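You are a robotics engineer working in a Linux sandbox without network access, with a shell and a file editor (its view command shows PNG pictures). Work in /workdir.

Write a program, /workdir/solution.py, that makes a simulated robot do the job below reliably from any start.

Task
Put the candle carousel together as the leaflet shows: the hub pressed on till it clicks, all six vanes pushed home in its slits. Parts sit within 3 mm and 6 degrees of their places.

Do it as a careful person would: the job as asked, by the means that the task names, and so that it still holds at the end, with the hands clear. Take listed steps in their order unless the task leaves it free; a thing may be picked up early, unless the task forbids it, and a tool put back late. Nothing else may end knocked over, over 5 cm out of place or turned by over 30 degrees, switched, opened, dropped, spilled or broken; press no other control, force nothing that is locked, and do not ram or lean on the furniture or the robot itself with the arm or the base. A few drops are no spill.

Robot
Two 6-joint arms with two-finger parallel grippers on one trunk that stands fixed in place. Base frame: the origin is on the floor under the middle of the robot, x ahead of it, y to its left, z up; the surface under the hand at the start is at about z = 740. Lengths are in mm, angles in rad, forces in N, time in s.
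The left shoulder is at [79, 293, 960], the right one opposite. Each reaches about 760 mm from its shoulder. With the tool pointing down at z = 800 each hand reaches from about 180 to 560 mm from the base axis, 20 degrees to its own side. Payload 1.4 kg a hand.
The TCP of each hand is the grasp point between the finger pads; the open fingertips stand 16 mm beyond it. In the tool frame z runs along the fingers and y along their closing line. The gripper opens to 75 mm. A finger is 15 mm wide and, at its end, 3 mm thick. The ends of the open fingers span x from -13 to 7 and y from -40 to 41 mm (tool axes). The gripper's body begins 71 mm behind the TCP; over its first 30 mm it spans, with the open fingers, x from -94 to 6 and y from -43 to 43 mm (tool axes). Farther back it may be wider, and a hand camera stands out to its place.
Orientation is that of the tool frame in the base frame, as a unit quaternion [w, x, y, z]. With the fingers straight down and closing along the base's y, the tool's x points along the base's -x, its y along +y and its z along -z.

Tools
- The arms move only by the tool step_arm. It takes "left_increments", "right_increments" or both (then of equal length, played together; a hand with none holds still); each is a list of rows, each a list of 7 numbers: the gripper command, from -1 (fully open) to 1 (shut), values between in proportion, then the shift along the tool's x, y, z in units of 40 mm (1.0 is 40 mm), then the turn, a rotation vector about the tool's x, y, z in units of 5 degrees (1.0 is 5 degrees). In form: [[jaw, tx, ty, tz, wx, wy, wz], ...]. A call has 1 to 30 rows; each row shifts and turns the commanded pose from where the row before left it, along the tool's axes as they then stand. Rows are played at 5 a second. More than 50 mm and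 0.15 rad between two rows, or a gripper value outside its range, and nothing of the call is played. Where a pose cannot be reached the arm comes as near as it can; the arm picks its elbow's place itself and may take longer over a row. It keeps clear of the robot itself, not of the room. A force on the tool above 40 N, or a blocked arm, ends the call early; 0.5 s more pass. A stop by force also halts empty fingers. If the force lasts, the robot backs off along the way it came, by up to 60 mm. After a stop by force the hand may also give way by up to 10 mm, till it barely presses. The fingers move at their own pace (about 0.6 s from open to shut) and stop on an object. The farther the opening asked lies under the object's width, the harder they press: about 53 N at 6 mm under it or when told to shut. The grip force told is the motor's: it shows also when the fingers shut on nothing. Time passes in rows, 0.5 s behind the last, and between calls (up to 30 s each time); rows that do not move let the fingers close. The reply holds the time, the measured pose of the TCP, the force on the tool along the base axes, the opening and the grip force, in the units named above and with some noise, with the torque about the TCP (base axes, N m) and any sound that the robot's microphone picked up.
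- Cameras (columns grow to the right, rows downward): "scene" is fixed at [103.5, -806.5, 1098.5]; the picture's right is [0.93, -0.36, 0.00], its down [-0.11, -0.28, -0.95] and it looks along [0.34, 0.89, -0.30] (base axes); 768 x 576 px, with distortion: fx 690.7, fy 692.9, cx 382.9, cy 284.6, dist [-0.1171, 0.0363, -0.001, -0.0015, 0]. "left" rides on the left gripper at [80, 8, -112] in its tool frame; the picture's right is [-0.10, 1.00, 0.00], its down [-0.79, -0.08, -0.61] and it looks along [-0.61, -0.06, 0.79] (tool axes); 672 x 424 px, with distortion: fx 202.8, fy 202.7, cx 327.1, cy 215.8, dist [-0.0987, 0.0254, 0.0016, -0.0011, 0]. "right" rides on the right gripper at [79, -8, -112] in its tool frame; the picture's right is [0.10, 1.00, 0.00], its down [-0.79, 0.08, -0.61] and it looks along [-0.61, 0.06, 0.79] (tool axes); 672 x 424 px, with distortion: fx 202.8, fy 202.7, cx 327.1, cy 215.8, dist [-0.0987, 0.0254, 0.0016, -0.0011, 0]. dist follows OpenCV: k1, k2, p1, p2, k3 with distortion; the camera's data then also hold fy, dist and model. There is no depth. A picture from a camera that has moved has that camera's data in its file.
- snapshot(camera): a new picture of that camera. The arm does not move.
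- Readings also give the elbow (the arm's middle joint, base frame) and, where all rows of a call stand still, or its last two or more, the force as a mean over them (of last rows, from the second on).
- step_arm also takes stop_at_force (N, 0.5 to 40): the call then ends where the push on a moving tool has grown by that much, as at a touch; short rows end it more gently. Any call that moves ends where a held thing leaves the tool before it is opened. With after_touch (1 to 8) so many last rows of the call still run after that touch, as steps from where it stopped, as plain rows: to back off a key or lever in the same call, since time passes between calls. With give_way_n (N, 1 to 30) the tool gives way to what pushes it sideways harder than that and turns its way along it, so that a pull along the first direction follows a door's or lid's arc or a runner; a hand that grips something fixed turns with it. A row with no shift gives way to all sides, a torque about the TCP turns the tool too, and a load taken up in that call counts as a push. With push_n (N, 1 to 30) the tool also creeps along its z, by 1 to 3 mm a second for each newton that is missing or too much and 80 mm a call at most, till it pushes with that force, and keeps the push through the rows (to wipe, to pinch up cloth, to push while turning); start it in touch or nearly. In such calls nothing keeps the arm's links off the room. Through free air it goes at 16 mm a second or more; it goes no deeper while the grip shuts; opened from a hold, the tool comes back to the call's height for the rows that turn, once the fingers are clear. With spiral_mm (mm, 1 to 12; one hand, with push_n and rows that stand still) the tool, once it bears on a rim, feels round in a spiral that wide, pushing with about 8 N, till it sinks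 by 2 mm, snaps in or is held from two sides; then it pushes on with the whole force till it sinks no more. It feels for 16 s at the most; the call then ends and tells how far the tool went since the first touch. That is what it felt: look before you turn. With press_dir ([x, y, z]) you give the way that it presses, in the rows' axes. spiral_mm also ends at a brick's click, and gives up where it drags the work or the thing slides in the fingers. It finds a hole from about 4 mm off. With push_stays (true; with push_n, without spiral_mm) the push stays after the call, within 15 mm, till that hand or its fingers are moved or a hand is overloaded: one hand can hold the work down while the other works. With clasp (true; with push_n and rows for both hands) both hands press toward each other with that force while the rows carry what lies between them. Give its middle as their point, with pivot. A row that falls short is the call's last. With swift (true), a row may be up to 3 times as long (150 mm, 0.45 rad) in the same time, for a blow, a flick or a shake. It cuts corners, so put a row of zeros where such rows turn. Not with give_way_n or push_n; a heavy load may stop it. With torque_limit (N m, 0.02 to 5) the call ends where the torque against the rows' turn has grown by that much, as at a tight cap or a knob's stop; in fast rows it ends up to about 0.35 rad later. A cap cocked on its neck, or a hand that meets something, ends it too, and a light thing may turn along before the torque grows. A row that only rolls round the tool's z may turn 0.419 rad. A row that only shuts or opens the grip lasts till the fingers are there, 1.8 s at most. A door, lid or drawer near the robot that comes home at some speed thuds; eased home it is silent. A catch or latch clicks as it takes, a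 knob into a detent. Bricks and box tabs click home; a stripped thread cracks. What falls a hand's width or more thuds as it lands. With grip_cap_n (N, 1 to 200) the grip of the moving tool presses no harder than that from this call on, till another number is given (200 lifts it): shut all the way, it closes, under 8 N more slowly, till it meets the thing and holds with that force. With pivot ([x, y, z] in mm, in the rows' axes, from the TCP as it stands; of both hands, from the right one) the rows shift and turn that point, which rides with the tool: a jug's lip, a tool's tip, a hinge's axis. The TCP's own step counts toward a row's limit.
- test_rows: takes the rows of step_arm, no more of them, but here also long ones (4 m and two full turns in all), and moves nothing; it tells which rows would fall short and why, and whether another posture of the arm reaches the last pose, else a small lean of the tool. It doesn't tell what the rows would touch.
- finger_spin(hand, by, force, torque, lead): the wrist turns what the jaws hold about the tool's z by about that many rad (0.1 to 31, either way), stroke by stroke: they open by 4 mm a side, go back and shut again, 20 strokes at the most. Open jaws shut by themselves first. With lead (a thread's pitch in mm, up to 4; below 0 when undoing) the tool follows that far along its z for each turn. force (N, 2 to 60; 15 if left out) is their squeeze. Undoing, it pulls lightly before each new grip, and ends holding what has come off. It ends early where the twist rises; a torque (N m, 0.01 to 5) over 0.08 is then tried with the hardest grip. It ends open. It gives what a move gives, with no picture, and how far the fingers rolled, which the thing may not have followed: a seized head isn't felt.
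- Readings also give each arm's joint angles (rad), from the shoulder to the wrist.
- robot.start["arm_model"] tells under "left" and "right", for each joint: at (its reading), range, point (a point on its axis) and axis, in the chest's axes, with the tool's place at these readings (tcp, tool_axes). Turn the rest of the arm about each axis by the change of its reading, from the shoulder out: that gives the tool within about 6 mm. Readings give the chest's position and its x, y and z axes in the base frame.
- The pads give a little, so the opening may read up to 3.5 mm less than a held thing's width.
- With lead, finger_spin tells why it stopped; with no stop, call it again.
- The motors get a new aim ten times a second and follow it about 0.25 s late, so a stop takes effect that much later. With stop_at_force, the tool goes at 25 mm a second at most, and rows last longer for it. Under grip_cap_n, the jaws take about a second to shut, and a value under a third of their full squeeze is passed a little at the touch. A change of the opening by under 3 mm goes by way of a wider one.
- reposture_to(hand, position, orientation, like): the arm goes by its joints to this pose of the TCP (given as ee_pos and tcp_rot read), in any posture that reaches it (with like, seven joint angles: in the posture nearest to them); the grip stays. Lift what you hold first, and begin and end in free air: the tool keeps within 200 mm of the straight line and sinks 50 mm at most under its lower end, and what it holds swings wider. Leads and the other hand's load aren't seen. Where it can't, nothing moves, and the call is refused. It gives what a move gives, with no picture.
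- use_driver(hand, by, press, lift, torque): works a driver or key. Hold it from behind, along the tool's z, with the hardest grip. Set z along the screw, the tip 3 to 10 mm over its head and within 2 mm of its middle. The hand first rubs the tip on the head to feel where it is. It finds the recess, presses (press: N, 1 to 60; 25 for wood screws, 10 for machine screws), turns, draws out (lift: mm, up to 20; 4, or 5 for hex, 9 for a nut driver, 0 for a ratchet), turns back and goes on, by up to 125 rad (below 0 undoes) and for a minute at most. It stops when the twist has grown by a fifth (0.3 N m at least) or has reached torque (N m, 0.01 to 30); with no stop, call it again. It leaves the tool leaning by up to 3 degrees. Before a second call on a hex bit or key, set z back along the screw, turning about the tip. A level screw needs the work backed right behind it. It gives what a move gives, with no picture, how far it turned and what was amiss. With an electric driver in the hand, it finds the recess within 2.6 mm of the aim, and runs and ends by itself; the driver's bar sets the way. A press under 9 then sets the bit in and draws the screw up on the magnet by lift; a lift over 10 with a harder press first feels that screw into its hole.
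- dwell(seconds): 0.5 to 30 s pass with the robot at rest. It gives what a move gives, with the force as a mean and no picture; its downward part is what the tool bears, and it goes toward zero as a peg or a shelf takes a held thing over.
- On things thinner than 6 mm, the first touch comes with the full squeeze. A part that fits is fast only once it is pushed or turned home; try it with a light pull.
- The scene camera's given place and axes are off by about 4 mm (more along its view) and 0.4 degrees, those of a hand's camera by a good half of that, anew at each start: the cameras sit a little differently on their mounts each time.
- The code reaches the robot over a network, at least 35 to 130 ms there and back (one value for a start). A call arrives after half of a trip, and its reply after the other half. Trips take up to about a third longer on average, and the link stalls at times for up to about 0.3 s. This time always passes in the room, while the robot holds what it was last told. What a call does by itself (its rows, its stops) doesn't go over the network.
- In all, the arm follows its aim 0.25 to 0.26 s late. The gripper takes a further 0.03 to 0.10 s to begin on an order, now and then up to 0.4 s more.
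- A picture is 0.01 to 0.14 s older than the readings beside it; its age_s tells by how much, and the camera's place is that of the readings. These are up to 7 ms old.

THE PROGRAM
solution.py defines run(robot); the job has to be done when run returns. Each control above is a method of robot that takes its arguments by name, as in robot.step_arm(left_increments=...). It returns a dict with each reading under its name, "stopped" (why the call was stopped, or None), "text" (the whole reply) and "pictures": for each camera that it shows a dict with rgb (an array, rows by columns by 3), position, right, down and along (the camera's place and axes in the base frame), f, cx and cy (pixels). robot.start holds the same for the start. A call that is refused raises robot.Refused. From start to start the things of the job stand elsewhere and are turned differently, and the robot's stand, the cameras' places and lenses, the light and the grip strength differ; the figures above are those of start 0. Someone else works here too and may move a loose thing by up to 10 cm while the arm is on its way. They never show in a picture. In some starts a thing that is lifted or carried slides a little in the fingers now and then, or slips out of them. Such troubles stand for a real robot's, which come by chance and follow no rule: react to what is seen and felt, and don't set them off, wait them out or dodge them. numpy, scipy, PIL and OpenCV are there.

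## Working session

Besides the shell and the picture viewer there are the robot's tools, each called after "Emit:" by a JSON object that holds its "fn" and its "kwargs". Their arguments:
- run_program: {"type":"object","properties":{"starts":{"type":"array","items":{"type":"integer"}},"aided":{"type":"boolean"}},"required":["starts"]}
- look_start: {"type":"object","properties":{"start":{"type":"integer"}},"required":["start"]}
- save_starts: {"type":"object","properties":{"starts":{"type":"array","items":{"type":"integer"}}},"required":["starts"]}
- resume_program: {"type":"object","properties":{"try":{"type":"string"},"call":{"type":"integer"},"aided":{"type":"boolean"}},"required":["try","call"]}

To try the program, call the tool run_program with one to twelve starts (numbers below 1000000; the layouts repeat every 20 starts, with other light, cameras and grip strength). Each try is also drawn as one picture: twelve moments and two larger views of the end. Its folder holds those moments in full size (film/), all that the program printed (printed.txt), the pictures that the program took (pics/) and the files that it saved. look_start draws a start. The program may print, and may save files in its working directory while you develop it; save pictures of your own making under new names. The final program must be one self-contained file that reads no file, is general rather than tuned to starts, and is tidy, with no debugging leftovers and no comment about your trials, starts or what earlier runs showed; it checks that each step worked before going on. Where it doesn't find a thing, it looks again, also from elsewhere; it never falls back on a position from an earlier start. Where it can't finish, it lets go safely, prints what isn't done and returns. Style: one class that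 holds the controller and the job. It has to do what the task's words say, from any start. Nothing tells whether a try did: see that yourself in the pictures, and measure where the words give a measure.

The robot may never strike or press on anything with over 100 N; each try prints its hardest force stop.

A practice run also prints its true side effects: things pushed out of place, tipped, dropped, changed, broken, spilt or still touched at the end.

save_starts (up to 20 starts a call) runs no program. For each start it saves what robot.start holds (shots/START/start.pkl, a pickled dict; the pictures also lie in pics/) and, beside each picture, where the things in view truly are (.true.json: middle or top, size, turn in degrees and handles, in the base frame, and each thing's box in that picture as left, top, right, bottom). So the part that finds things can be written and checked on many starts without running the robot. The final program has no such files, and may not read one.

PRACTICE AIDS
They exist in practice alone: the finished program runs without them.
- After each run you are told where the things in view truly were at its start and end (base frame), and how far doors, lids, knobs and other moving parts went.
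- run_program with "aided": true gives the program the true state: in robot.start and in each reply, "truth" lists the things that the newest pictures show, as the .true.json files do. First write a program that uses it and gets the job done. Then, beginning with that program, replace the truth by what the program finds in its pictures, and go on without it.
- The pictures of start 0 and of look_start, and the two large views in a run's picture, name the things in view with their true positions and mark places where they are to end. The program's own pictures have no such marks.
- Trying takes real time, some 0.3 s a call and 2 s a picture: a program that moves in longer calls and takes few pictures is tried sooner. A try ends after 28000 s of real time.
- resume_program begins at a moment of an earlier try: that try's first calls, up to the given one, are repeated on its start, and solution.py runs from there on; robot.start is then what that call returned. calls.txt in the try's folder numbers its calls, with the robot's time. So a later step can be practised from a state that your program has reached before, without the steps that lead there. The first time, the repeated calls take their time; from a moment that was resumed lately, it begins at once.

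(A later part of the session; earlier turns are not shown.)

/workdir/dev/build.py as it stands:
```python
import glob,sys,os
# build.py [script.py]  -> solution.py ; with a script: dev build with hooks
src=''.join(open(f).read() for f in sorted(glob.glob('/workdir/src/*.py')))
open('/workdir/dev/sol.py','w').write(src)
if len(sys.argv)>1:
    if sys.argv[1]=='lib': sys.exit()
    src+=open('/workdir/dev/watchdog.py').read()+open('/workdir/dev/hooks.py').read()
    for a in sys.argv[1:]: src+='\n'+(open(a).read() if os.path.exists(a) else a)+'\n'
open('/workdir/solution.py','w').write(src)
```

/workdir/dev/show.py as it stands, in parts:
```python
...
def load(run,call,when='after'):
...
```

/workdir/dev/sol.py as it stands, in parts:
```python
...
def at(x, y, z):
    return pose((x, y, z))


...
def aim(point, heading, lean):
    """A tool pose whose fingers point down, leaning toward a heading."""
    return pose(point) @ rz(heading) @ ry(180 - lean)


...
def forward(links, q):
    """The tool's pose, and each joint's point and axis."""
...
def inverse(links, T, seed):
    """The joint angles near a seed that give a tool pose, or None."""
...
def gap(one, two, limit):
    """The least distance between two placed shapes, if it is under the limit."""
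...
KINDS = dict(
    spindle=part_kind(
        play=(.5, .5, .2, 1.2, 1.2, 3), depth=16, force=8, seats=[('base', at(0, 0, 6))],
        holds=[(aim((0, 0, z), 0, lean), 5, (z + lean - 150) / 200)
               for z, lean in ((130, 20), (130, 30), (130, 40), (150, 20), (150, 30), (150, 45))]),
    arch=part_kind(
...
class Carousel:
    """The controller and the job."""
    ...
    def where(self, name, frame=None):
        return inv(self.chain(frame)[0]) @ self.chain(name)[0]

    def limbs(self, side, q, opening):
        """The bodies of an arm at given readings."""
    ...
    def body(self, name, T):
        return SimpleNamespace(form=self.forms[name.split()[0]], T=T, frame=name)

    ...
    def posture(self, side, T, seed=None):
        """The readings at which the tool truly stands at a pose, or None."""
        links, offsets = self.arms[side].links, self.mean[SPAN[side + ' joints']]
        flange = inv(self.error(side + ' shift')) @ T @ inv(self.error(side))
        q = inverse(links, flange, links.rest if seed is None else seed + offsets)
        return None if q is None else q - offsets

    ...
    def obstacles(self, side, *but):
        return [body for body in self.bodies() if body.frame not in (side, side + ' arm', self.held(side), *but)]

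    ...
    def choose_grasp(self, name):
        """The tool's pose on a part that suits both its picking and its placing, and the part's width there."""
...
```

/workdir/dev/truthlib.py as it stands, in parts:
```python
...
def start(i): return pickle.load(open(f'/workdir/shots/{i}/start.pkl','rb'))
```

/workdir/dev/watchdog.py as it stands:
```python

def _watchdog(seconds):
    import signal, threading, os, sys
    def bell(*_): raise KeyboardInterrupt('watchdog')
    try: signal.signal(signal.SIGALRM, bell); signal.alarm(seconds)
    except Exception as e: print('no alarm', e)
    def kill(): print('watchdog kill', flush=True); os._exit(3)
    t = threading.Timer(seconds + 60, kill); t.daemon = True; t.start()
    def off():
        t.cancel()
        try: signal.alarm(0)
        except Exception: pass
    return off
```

View /workdir/start0/pics/000_scene.png

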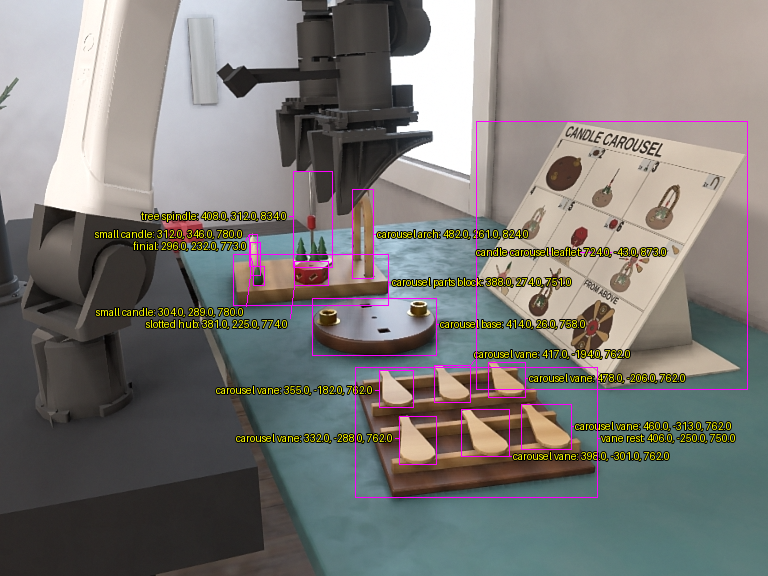

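```bash
cd /workdir; cat runs/005_start0/log.txt | cut -c1-220 | head -230
```

```text
[1 t5]   travel left [ 349.8  210.8 1020. ] head -14 lean 18 leeway 0.37
[2 t5]   find block True [392.1 279.  740.    0.    0.  -99.7]
[2 t5]   find base True [411.8  28.3 740.   -0.    0.   81.8]
[2 t5]   look l ar:142/85 ba:181/89 bl:99/93 fi:13/92 hu:59/76 sp:145/88  
[3 t16]   travel right [ 349.8 -209.9 1019.2] head 14 lean 18 leeway 0.37
[4 t16]   find rest True [ 406.4 -249.1  740.    -0.     0.   -99. ]
[4 t16]   look r ar:54/81 ba:179/89 bl:75/91 hu:41/76 re:333/89 sp:84/88 va1:47/92 va2:33/92 va3:31/92 va4:30/93 va5:39/91 va6:32/91  
[4 t16] ===== pick spindle real 32
[5 t24]   travel right [ 269.6 -340.1 1031.1] head 0 lean 15 leeway 0.23
[6 t29]   travel left [393.6 312.1 923.3] head 5 lean 20 leeway 0.78
[7 t29]   look l ar:142/88 ba:152/85 bl:130/92 ca1:12/92 hu:85/71 re:21/73 sp:223/86  
[8 t32]   steer 1 [-1.5 -0.7 -0.6] 0.3deg
[9 t32]   look l ar:146/90 ba:125/84 bl:127/94 ca1:13/92 hu:95/76 sp:252/86  
[12 t36]   steer 3 [0.3 0.3 0.2] 0.3deg
[13 t36]   look l ar:145/90 ba:118/85 bl:133/94 hu:105/76 sp:285/85  
[18 t42]   look l ar:154/87 ba:118/85 bl:112/93 hu:95/75 sp:273/84  | sp [285.2  37.6 126.7] true[-1.2 -3.8 -0.7] tilt0
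[18 t42] ===== place spindle real 72
[19 t54]   travel left [414.3  27.8 911.7] head -35 lean 20 leeway 0.66
[20 t54]   look l ar:31/89 ba:271/89 bl:26/84 re:285/77 sp:264/88 va1:23/90 va2:19/92 va3:22/89 va4:12/92 va6:14/90  | sp [  2.9  -0.8 129.1] true[-0.7 -1.  -1.1] tilt1
[21 t65]   travel right [ 431.9 -114.5  834.1] head 30 lean 65 leeway 0.50
[22 t65]   look r ar:42/80 ba:216/48 bl:20/75 hu:48/83 re:150/81 sp:178/84 va2:58/86 va3:73/85 LOST ba | sp [  2.2  -1.7 127.9] true[-0.  -0.1 -0.9] tilt1
[23 t68]   steer 1 [-0.3  0.5  0.6] 0.1deg
[24 t68]   look l ar:22/91 ba:286/61 bl:27/83 re:160/78 sp:264/86 va1:20/91  | sp [  3.4   1.4 120.2] true[ 1.4  1.1 -0.2] tilt0
[25 t68]   look r ar:24/73 ba:204/66 bl:15/71 hu:47/84 re:155/82 sp:178/84 va2:58/86 va3:73/84  | sp [  3.4   1.6 120.3] true[ 1.4  0.9 -0.3] tilt0
[30 t75]   steer 5 [ 1.4 -1.4  1.3] 0.5deg
[31 t75]   look l ar:18/94 ba:286/73 bl:26/84 re:163/80 sp:265/86 va1:19/92  | sp [  1.7  -0.9 114.9] true[0.4 0.1 0.1] tilt0
[32 t75]   look r ar:48/77 ba:211/66 bl:12/84 hu:48/83 re:157/82 sp:182/84 va2:61/87 va3:73/84  | sp [  1.6  -1.  114.9] true[0.5 0.2 0.1] tilt0
[37 t81]   steer 5 [-1.3  1.2 -1.3] 0.1deg
[37 t81] ===== push spindle real 151
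[56 t100]   push 16.7/1.4@0(5) 14.3/0.5@2(4) 12.1/1.1@2(2) 10.3/1.4@2(4) 7.6/0.8@2(2) 6.9/2.2@0(2) 5.8/1.4@0(2) 4.6/1.5@0(2) 3.0/1.1@0(2) 1.6/1.7@0(1) 0.7/1.4@0(3) 0.6/1.5@0(3) 0.2/1.3@2(7) 0.3/1.0@4(8) -0.4/0.5@6(9) -0.
[57 t100]   look l ar:18/92 ba:325/81 bl:30/82 re:182/76 sp:260/87 va1:19/92  | sp [ 0.5  0.2 95.2] true[-0.5 -0.2 -0.2] tilt0
[58 t100]   look r ar:61/77 ba:184/65 bl:21/74 hu:46/86 re:147/80 sp:175/85 va2:55/88 va3:69/84  | sp [ 0.1 -0.1 94.8] true[-0.1  0.1  0.2] tilt0
[61 t106]   look l ar:51/89 ba:299/87 bl:26/85 re:147/80 sp:236/89 va1:20/91  | sp [ 0.2  0.1 95. ] true[-0.2 -0.1  0. ] tilt0
[62 t106]   look r ar:67/81 ba:179/66 bl:21/74 hu:46/87 re:150/79 sp:188/86 va2:55/88 va3:69/85  | sp [-0.  -0.  94.8] true[0.  0.  0.2] tilt0
[62 t106] ===== pick arch real 201
[64 t116]   travel right [ 272.9 -339.1 1030.2] head -1 lean 16 leeway 0.23
[66 t129]   travel left [432.2 219.4 846.2] head -9 lean 60 leeway 0.40
[67 t129]   look l ar:278/90 ba:105/63 bl:116/93 hu:116/85 sp:207/84  | sp [-0.1  0.1 94.9] true[ 0.1 -0.1  0.1] tilt0
[68 t132]   steer 1 [-0.3 -0.2  0.8] 0.2deg
[69 t132]   look l ar:338/85 ba:95/60 bl:111/92 hu:116/84 sp:174/84  | sp [-0.   0.  94.9] true[ 0.  -0.   0.1] tilt0
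[70 t135]   steer 1 [-0.3 -0.3 -0.1] 0.2deg
[71 t135]   look l ar:356/53 ba:91/59 bl:99/92 hu:151/79 sp:131/82 LOST ar | sp [-0.1  0.  94.8] true[ 0.1 -0.   0.2] tilt0
[76 t142]   steer 5 [-0.8  0.8 -0.6] 0.3deg
[81 t147]   look l ar:359/81 ba:103/74 bl:131/94 hu:31/94 sp:90/83  | ar [241.3 -52.8 113.6] true[-1.1 -3.4  0.4] tilt11
[81 t147] ===== place arch real 265
[82 t160]   travel left [396.6 -19.4 887.5] head -8 lean 67 leeway 0.74
[83 t160]   look l ar:358/85 ba:107/82 bl:15/81 re:150/70 sp:274/87 va2:18/88 va3:30/85 va6:17/90  | ar [  0.9   0.2 147.5] true[-0.1  0.8 -0.5] tilt4
[84 t168]   travel right [503.1 -52.7 976.1] head 45 lean 50 leeway 1.14
[85 t168]   look r ar:123/72 ba:68/79 bl:45/91 sp:47/84  | ar [  0.9   0.9 147.5] true[-0.   0.2 -1.5] tilt4
[95 t181]   steer 10 [ 0.5 -0.5  0.3] 0.3deg
[96 t181]   look l ar:343/80 ba:106/81 bl:16/81 re:130/71 sp:298/86 va2:14/79 va3:29/85 va6:17/88  | ar [  1.3  -0.6 139. ] true[-0.3  0.7  0. ] tilt0
[97 t181]   look r ar:129/73 ba:61/81 bl:45/91 sp:32/86  | ar [  1.2  -0.5 139. ] true[-0.2  0.6 -0. ] tilt0
[102 t187]   steer 5 [0.6 0.2 0.9] 0.7deg
[103 t187]   look l ar:342/80 ba:117/81 bl:18/85 re:132/70 sp:315/87 va2:15/85 va3:29/85 va6:17/83  | ar [ -0.3   0.  133.1] true[ 0.2  1.  -0.1] tilt0
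[104 t187]   look r ar:125/75 ba:66/79 bl:48/91 sp:35/87  | ar [ -0.4   0.1 133.1] true[ 0.3  0.9 -0.1] tilt0
[109 t194]   steer 5 [-0.2  0.3 -0.7] 0.4deg
[109 t194] ===== push arch real 360
[141 t227]   push 43.5/1.2@0(2) 40.8/1.1@0(2) 37.2/1.0@0(2) 34.0/0.6@0(2) 31.0/0.8@0(3) 28.4/0.3@0(2) 25.1/0.5@0(3) 22.8/0.3@0(2) 19.8/0.8@0(3) 15.5/2.1@0(3) 12.6/0.8@0(2) 11.4/0.9@0(4) 10.6/1.6@0(5) 10.2/1.4@0(5) 8.8/0.
[142 t227]   look l ar:283/79 ba:197/50 bl:19/68 re:51/67 sp:251/82 va3:31/78 va6:21/81 LOST ba | ar [ 0.1 -1.6 84.5] true[ 0.   0.6 -0.5] tilt1
[143 t227]   look r ar:65/74 ba:57/80 bl:66/88 ca1:15/64 hu:38/88 sp:32/49 LOST sp | ar [ 0.1 -1.7 84.4] true[-0.   0.7 -0.4] tilt1
[146 t234]   look l ar:324/86 ba:200/53 bl:28/86 re:61/68 sp:221/82 va3:28/80 va6:17/72 LOST ba | ar [ 0.1 -0.3 84.3] true[-0.1  0.3 -0.3] tilt0
[147 t234]   look r ar:60/77 ba:51/79 bl:80/91 ca1:15/82 ca2:17/82 fi:14/91 hu:37/88 sp:35/84  | ar [ 0.1 -0.6 84.3] true[-0.1  0.6 -0.3] tilt0
[147 t234] ===== pick hub real 445
[148 t242]   travel right [ 270.1 -339.5 1030.8] head 0 lean 15 leeway 0.24
[148 t242] EXC Trouble('the left hand has no free way')
[148 t242] ===== end real 455
```

View /workdir/v/leaf.png

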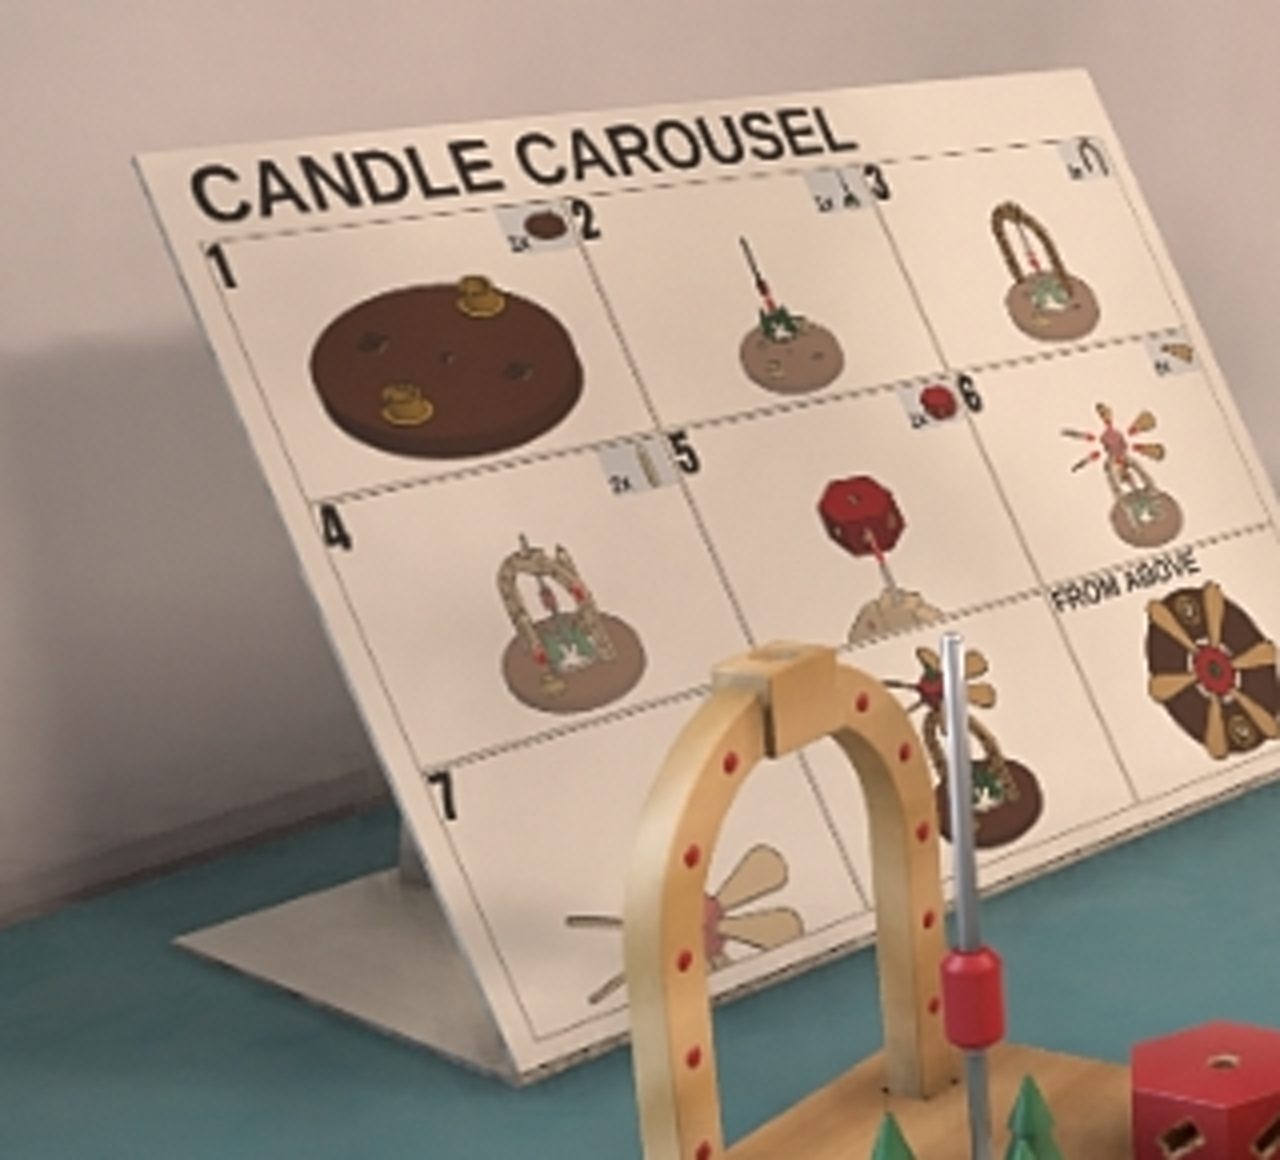

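```bash
cd /workdir; cat /tmp/s.py; cat runs/005_start0/printed.txt | tail -40 | cut -c1-400; cat dev/truthlib.py; python3 - <<'E'
import json,glob
d=json.load(open(glob.glob('/workdir/shots/0/**/*scene*.true.json',recursive=True)[0]))
for t in (d if isinstance(d,list) else d['things']): print(t)
E
```

```text
def script(c):
    s='left'; a=c.arms[s]; c.send('right',np.linspace(c.arms['right'].q,c.parking('right'),15),1)
    q0=c.posture(s,aim((420,150,990),-30,25)); c.send(s,np.linspace(a.q,q0,12),0); out=[]
    def rec(tag): out.append((tag,c.now['time_s'],a.command.copy(),a.q.copy(),np.array(c.now['left_joint angles'])[JOINTS],c.now['left_ee_pos']))
    rec('arrive')
    for k in range(3): c.send(s,[],1); rec('hold')
    for j in (1,2,3):
        for d in (3,6,9,12,9,6,3,0,-3,-6,0):
            c.send(s,[q0+np.eye(6)[j]*d*1e-3],0); rec(f'j{j}')
        c.send(s,[],2); rec('hold')
    for d in (15,0,15,0):
        c.send(s,[q0+np.array([1,1,-1,1,1,1])*d*1e-3],0); rec('all')
        for k in range(2): c.send(s,[],1); rec('hold')
    for d in (2,4,6,8,10,12,10,8,6,4,2,0):
        c.send(s,[q0+np.array([1,1,-1,1,1,1])*d*1e-3],0); rec('all')
    pickle.dump((q0,out),open('steps.pkl','wb'))
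TROUBLE the left hand has no free way
calls 148 sim 241.6 real 455
import json,pickle,numpy as np
def truth(i):
    T={}
    for c in ['scene','left','right']:
        for t in json.load(open(f'/workdir/shots/{i}/pics/000_{c}.true.json'))['things']:
            T[(t['name'],tuple(t['centre']))]=t
    D={}
    for t in T.values(): D.setdefault(t['name'].split()[-1],[]).append(t)
    return D
def start(i): return pickle.load(open(f'/workdir/shots/{i}/start.pkl','rb'))
{'name': 'carousel base', 'centre': [414.0, 26.0, 758.0], 'size': [170.0, 170.0, 36.0], 'yaw': -96.0, 'tilt': 0, 'foot_top_z': [740.0, 776.0], 'box': [312, 298, 436, 355]}
{'name': 'tree spindle', 'centre': [408.0, 312.0, 834.0], 'size': [68.0, 68.0, 176.0], 'yaw': -98.0, 'tilt': 0, 'foot_top_z': [746.0, 922.0], 'box': [293, 171, 332, 267]}
{'name': 'carousel arch', 'centre': [482.0, 261.0, 824.0], 'size': [116.0, 18.0, 148.0], 'yaw': -98.0, 'tilt': 0, 'foot_top_z': [750.0, 898.0], 'box': [352, 189, 373, 278]}
{'name': 'finial', 'centre': [296.0, 232.0, 773.0], 'size': [17.0, 17.0, 38.0], 'yaw': -98.0, 'tilt': 0, 'foot_top_z': [754.0, 792.0], 'box': [253, 266, 264, 285]}
{'name': 'small candle', 'centre': [312.0, 346.0, 780.0], 'size': [14.0, 14.0, 64.0], 'yaw': -98.0, 'tilt': 0, 'foot_top_z': [748.0, 812.0], 'box': [249, 234, 257, 266]}
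{'name': 'small candle', 'centre': [304.0, 289.0, 780.0], 'size': [14.0, 14.0, 64.0], 'yaw': -98.0, 'tilt': 0, 'foot_top_z': [748.0, 812.0], 'box': [250, 242, 260, 275]}
{'name': 'carousel vane', 'centre': [355.0, -182.0, 762.0], 'size': [83.0, 32.0, 4.0], 'yaw': -99.0, 'tilt': 0, 'foot_top_z': [760.0, 764.0], 'box': [379, 370, 413, 407]}
{'name': 'carousel vane', 'centre': [332.0, -288.0, 762.0], 'size': [83.0, 32.0, 4.0], 'yaw': -102.0, 'tilt': 0, 'foot_top_z': [760.0, 764.0], 'box': [399, 416, 436, 464]}
{'name': 'carousel vane', 'centre': [417.0, -194.0, 762.0], 'size': [83.0, 32.0, 4.0], 'yaw': -101.0, 'tilt': 0, 'foot_top_z': [760.0, 764.0], 'box': [434, 365, 470, 402]}
{'name': 'carousel vane', 'centre': [398.0, -301.0, 762.0], 'size': [83.0, 32.0, 4.0], 'yaw': -98.0, 'tilt': 0, 'foot_top_z': [760.0, 764.0], 'box': [461, 409, 509, 456]}
{'name': 'carousel vane', 'centre': [478.0, -206.0, 762.0], 'size': [83.0, 32.0, 4.0], 'yaw': -103.0, 'tilt': 0, 'foot_top_z': [760.0, 764.0], 'box': [488, 362, 525, 397]}
{'name': 'carousel vane', 'centre': [460.0, -313.0, 762.0], 'size': [83.0, 32.0, 4.0], 'yaw': -100.0, 'tilt': 0, 'foot_top_z': [760.0, 764.0], 'box': [521, 404, 571, 449]}
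{'name': 'slotted hub', 'centre': [381.0, 225.0, 774.0], 'size': [48.0, 55.0, 24.0], 'yaw': -98.0, 'tilt': 0, 'foot_top_z': [762.0, 786.0], 'box': [294, 261, 328, 285]}
{'name': 'carousel parts block', 'centre': [388.0, 274.0, 751.0], 'size': [170.0, 240.0, 22.0], 'yaw': -98.0, 'tilt': 0, 'foot_top_z': [740.0, 762.0], 'box': [233, 254, 388, 305]}
{'name': 'vane rest', 'centre': [406.0, -250.0, 750.0], 'size': [220.0, 190.0, 20.0], 'yaw': -101.0, 'tilt': 0, 'foot_top_z': [740.0, 760.0], 'box': [355, 367, 597, 497]}
{'name': 'candle carousel leaflet', 'centre': [724.0, -43.0, 873.0], 'size': [420.0, 193.0, 265.0], 'yaw': -98.0, 'tilt': 0, 'foot_top_z': [740.0, 1005.0], 'box': [476, 121, 747, 389]}
```

```bash
cd /workdir; python3 dev/build.py lib; cat > /tmp/d1.py <<'E'
import sys; sys.path.insert(0,'/workdir/dev')
from sol import *; import show, time, cProfile, pstats
np.set_printoptions(precision=1,suppress=True,linewidth=200)
c=show.ck('/workdir/runs/005_start0/ck_0148_end.pkl')
side='left'; arm=c.arms[side]
obs=c.obstacles(side)
def who(q,op):
    own=c.limbs(side,q,op)[:-1]; names=['finger','thumb','palm','lens','wrist','forearm']
    r=[(round(gap(o,b,30),1),o.frame,n) for o in obs for b,n in zip(own,names)]
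    return sorted(r)[:4]
print(c.where(side)[:3,3], who(arm.q,30), who(arm.q,68))
pr=cProfile.Profile(); pr.enable()
g,w=c.choose_grasp('hub'); pr.disable()
pstats.Stats(pr).sort_stats('cumtime').print_stats(14)
goal=c.posture(side,c.where('hub')@g@at(0,0,-50)); print(who(goal,68))
for up in (0,.05,.12,.25,.45): print(up,who(arm.q-up*np.eye(6)[1],68))
back=inverse(arm.links, forward(arm.links, arm.q)[0] @ at(0, 0, -60), arm.q); print(who(back,68))
for k,f in c.forms.items(): print(k,len(f.skin),len(f.solids),sum(len(s[0]) for s in f.solids))
E
python3 /tmp/d1.py
```

```text
[361.8 -14.5 833.5] [(np.float64(21.4), 'spindle', 'finger'), (np.float64(22.7), 'arch', 'finger'), (np.float64(22.7), 'arch', 'thumb'), (np.float64(26.1), 'stand', 'wrist')] [(np.float64(21.4), 'spindle', 'finger'), (np.float64(24.4), 'arch', 'thumb'), (np.float64(26.1), 'stand', 'wrist'), (np.float64(27.3), 'arch', 'finger')]
         385428 function calls (378808 primitive calls) in 1.172 seconds

   Ordered by: cumulative time
   List reduced from 127 to 14 due to restriction <14>

   ncalls  tottime  percall  cumtime  percall filename:lineno(function)
        1    0.001    0.001    1.172    1.172 /workdir/dev/sol.py:922(choose_grasp)
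        9    0.001    0.000    1.128    0.125 /workdir/dev/sol.py:887(best_pose)
 2286/738    0.002    0.000    0.725    0.001 {built-in method builtins.min}
       92    0.001    0.000    0.721    0.008 /workdir/dev/sol.py:901(<genexpr>)
       69    0.006    0.000    0.720    0.010 /workdir/dev/sol.py:810(clearance)
     7038    0.193    0.000    0.641    0.000 /workdir/dev/sol.py:229(gap)
      112    0.002    0.000    0.399    0.004 /workdir/dev/sol.py:766(posture)
      112    0.037    0.000    0.384    0.003 /workdir/dev/sol.py:110(inverse)
        3    0.001    0.000    0.278    0.093 /workdir/dev/sol.py:911(choose_seat)
    10293    0.019    0.000    0.179    0.000 /workdir/dev/sol.py:57(length)
    18803    0.145    0.000    0.145    0.000 {method 'reduce' of 'numpy.ufunc' objects}
    17074    0.125    0.000    0.132    0.000 /workdir/dev/sol.py:53(apply)
      610    0.037    0.000    0.128    0.000 /workdir/dev/sol.py:29(rotvec)


[(np.float64(27.4), 'hub', 'finger'), (np.float64(27.4), 'hub', 'thumb'), (30, 'arch', 'finger'), (30, 'arch', 'forearm')]
0 [(np.float64(21.4), 'spindle', 'finger'), (np.float64(24.4), 'arch', 'thumb'), (np.float64(26.1), 'stand', 'wrist'), (np.float64(27.3), 'arch', 'finger')]
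0.05 [(np.float64(19.8), 'arch', 'finger'), (np.float64(20.8), 'spindle', 'finger'), (np.float64(29.5), 'arch', 'thumb'), (30, 'arch', 'forearm')]
0.12 [(np.float64(13.5), 'arch', 'finger'), (np.float64(22.1), 'spindle', 'finger'), (30, 'arch', 'forearm'), (30, 'arch', 'lens')]
0.25 [(np.float64(23.2), 'arch', 'finger'), (np.float64(29.6), 'spindle', 'finger'), (30, 'arch', 'forearm'), (30, 'arch', 'lens')]
0.45 [(30, 'arch', 'finger'), (30, 'arch', 'forearm'), (30, 'arch', 'lens'), (30, 'arch', 'palm')]
[(np.float64(3.0), 'stand', 'lens'), (np.float64(14.0), 'stand', 'palm'), (30, 'arch', 'finger'), (30, 'arch', 'forearm')]
base 1312 10 288
arch 1000 28 256
spindle 979 12 268
hub 272 8 58
candle 220 1 42
finial 113 1 82
vane 121 2 17
block 436 1 6
rest 1236 5 30
finger 361 4 30
thumb 361 4 30
palm 814 3 26
lens 240 2 12
wrist 408 1 10
forearm 736 1 10
upper 824 1 10
```

```bash
cd /workdir; cat > /tmp/d2.py <<'E'
import sys; sys.path.insert(0,'/workdir/dev')
from sol import *; from truthlib import start
class R: start=start(0)
c=Carousel(R)
def room(name,T,op):
    B=c.body(name,np.eye(4)); r=30
    for n,U in dict(finger=T@at(0,op/2,0),thumb=T@at(0,-op/2,0),palm=T,lens=T).items(): r=min(r,gap(B,c.body(n,U),30))
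    return r
for z in (40,45,50,55,60,72):
    print(z,[(lean,round(room('arch',aim((50,0,z),90,lean),16+8),1),round(min(room('arch',aim((50,0,z),90,lean)@at(0,0,-b),36) for b in (0,10,20,30)),1)) for lean in (40,50,55,60,65,70,75)])
for x,z in ((50,70),(50,85),(46,106),(36,122)):
    print(x,z,[(lean,round(room('arch',aim((x,0,z),180,lean),11.6+8),1)) for lean in (10,20,30,45,60)])
for n,k in KINDS.items():
    print(n,[round(room(n,h,w+8),1) for h,w,_ in k.holds])
E
python3 /tmp/d2.py | sed 's/np.float64//g'
```

```text
40 [(40, (-12.4), (-12.4)), (50, (-8.5), (-8.5)), (55, (-5.3), (-5.3)), (60, (-3.5), (-3.8)), (65, (3.4), (3.8)), (70, (3.9), (7.8)), (75, (3.9), (9.7))]
45 [(40, (-12.7), (-12.7)), (50, (-8.5), (-8.5)), (55, (-3.7), (-3.2)), (60, (-3.3), (-3.5)), (65, (3.3), (3.6)), (70, (3.9), (7.3)), (75, (3.9), (9.7))]
50 [(40, (-10.2), (-10.2)), (50, (-5.9), (-5.9)), (55, (-3.7), (-3.4)), (60, (-3.3), (-3.4)), (65, (2.1), (3.4)), (70, (3.8), (6.8)), (75, (3.9), (8.9))]
55 [(40, (-8.5), (-8.5)), (50, (-4.2), (-4.5)), (55, (-3.5), (-3.4)), (60, (-3.2), (-3.3)), (65, (0.5), (3.2)), (70, (2.9), (6.2)), (75, (3.8), (7.7))]
60 [(40, (-8.5), (-8.5)), (50, (-6.5), (-4.9)), (55, (-4.7), (-3.4)), (60, (-3.0), (-3.1)), (65, (-0.4), (1.5)), (70, (1.6), (4.5)), (75, (3.4), (6.5))]
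72 [(40, (-7.5), (-7.1)), (50, (-5.9), (-6.1)), (55, (-5.7), (-5.2)), (60, (-4.7), (-3.8)), (65, (-3.4), (-1.8)), (70, (-1.8), (0.5)), (75, (0.0), (2.9))]
50 70 [(10, (-6.5)), (20, (3.2)), (30, (3.7)), (45, (3.7)), (60, (3.7))]
50 85 [(10, (0.8)), (20, (3.0)), (30, (3.7)), (45, (3.7)), (60, (3.7))]
46 106 [(10, (2.1)), (20, (2.6)), (30, (3.9)), (45, (3.8)), (60, (3.8))]
36 122 [(10, (1.3)), (20, (1.4)), (30, (1.9)), (45, (3.8)), (60, (3.9))]
spindle [(4.1), (4.0), (4.0), (4.1), (4.0), (4.0)]
arch [(-7.5), (-5.8), (-4.7), (-7.5), (-5.9), (-4.7)]
candle [(3.9), (4.0), (3.9), (3.9), (3.9)]
hub [(3.9), (3.9), (3.9), (3.9), (3.9), (3.9)]
vane [(4.0), (3.8), (3.4), (4.0), (3.8), (3.5), (4.0), (3.7), (3.7), (3.9), (3.6), (3.5)]
finial [(3.9), (3.9), (3.9)]
```

```bash
cd /workdir; python3 dev/show.py runs/005_start0 1 2 1 69 71 81 96; echo
```

```text
(no output)
```

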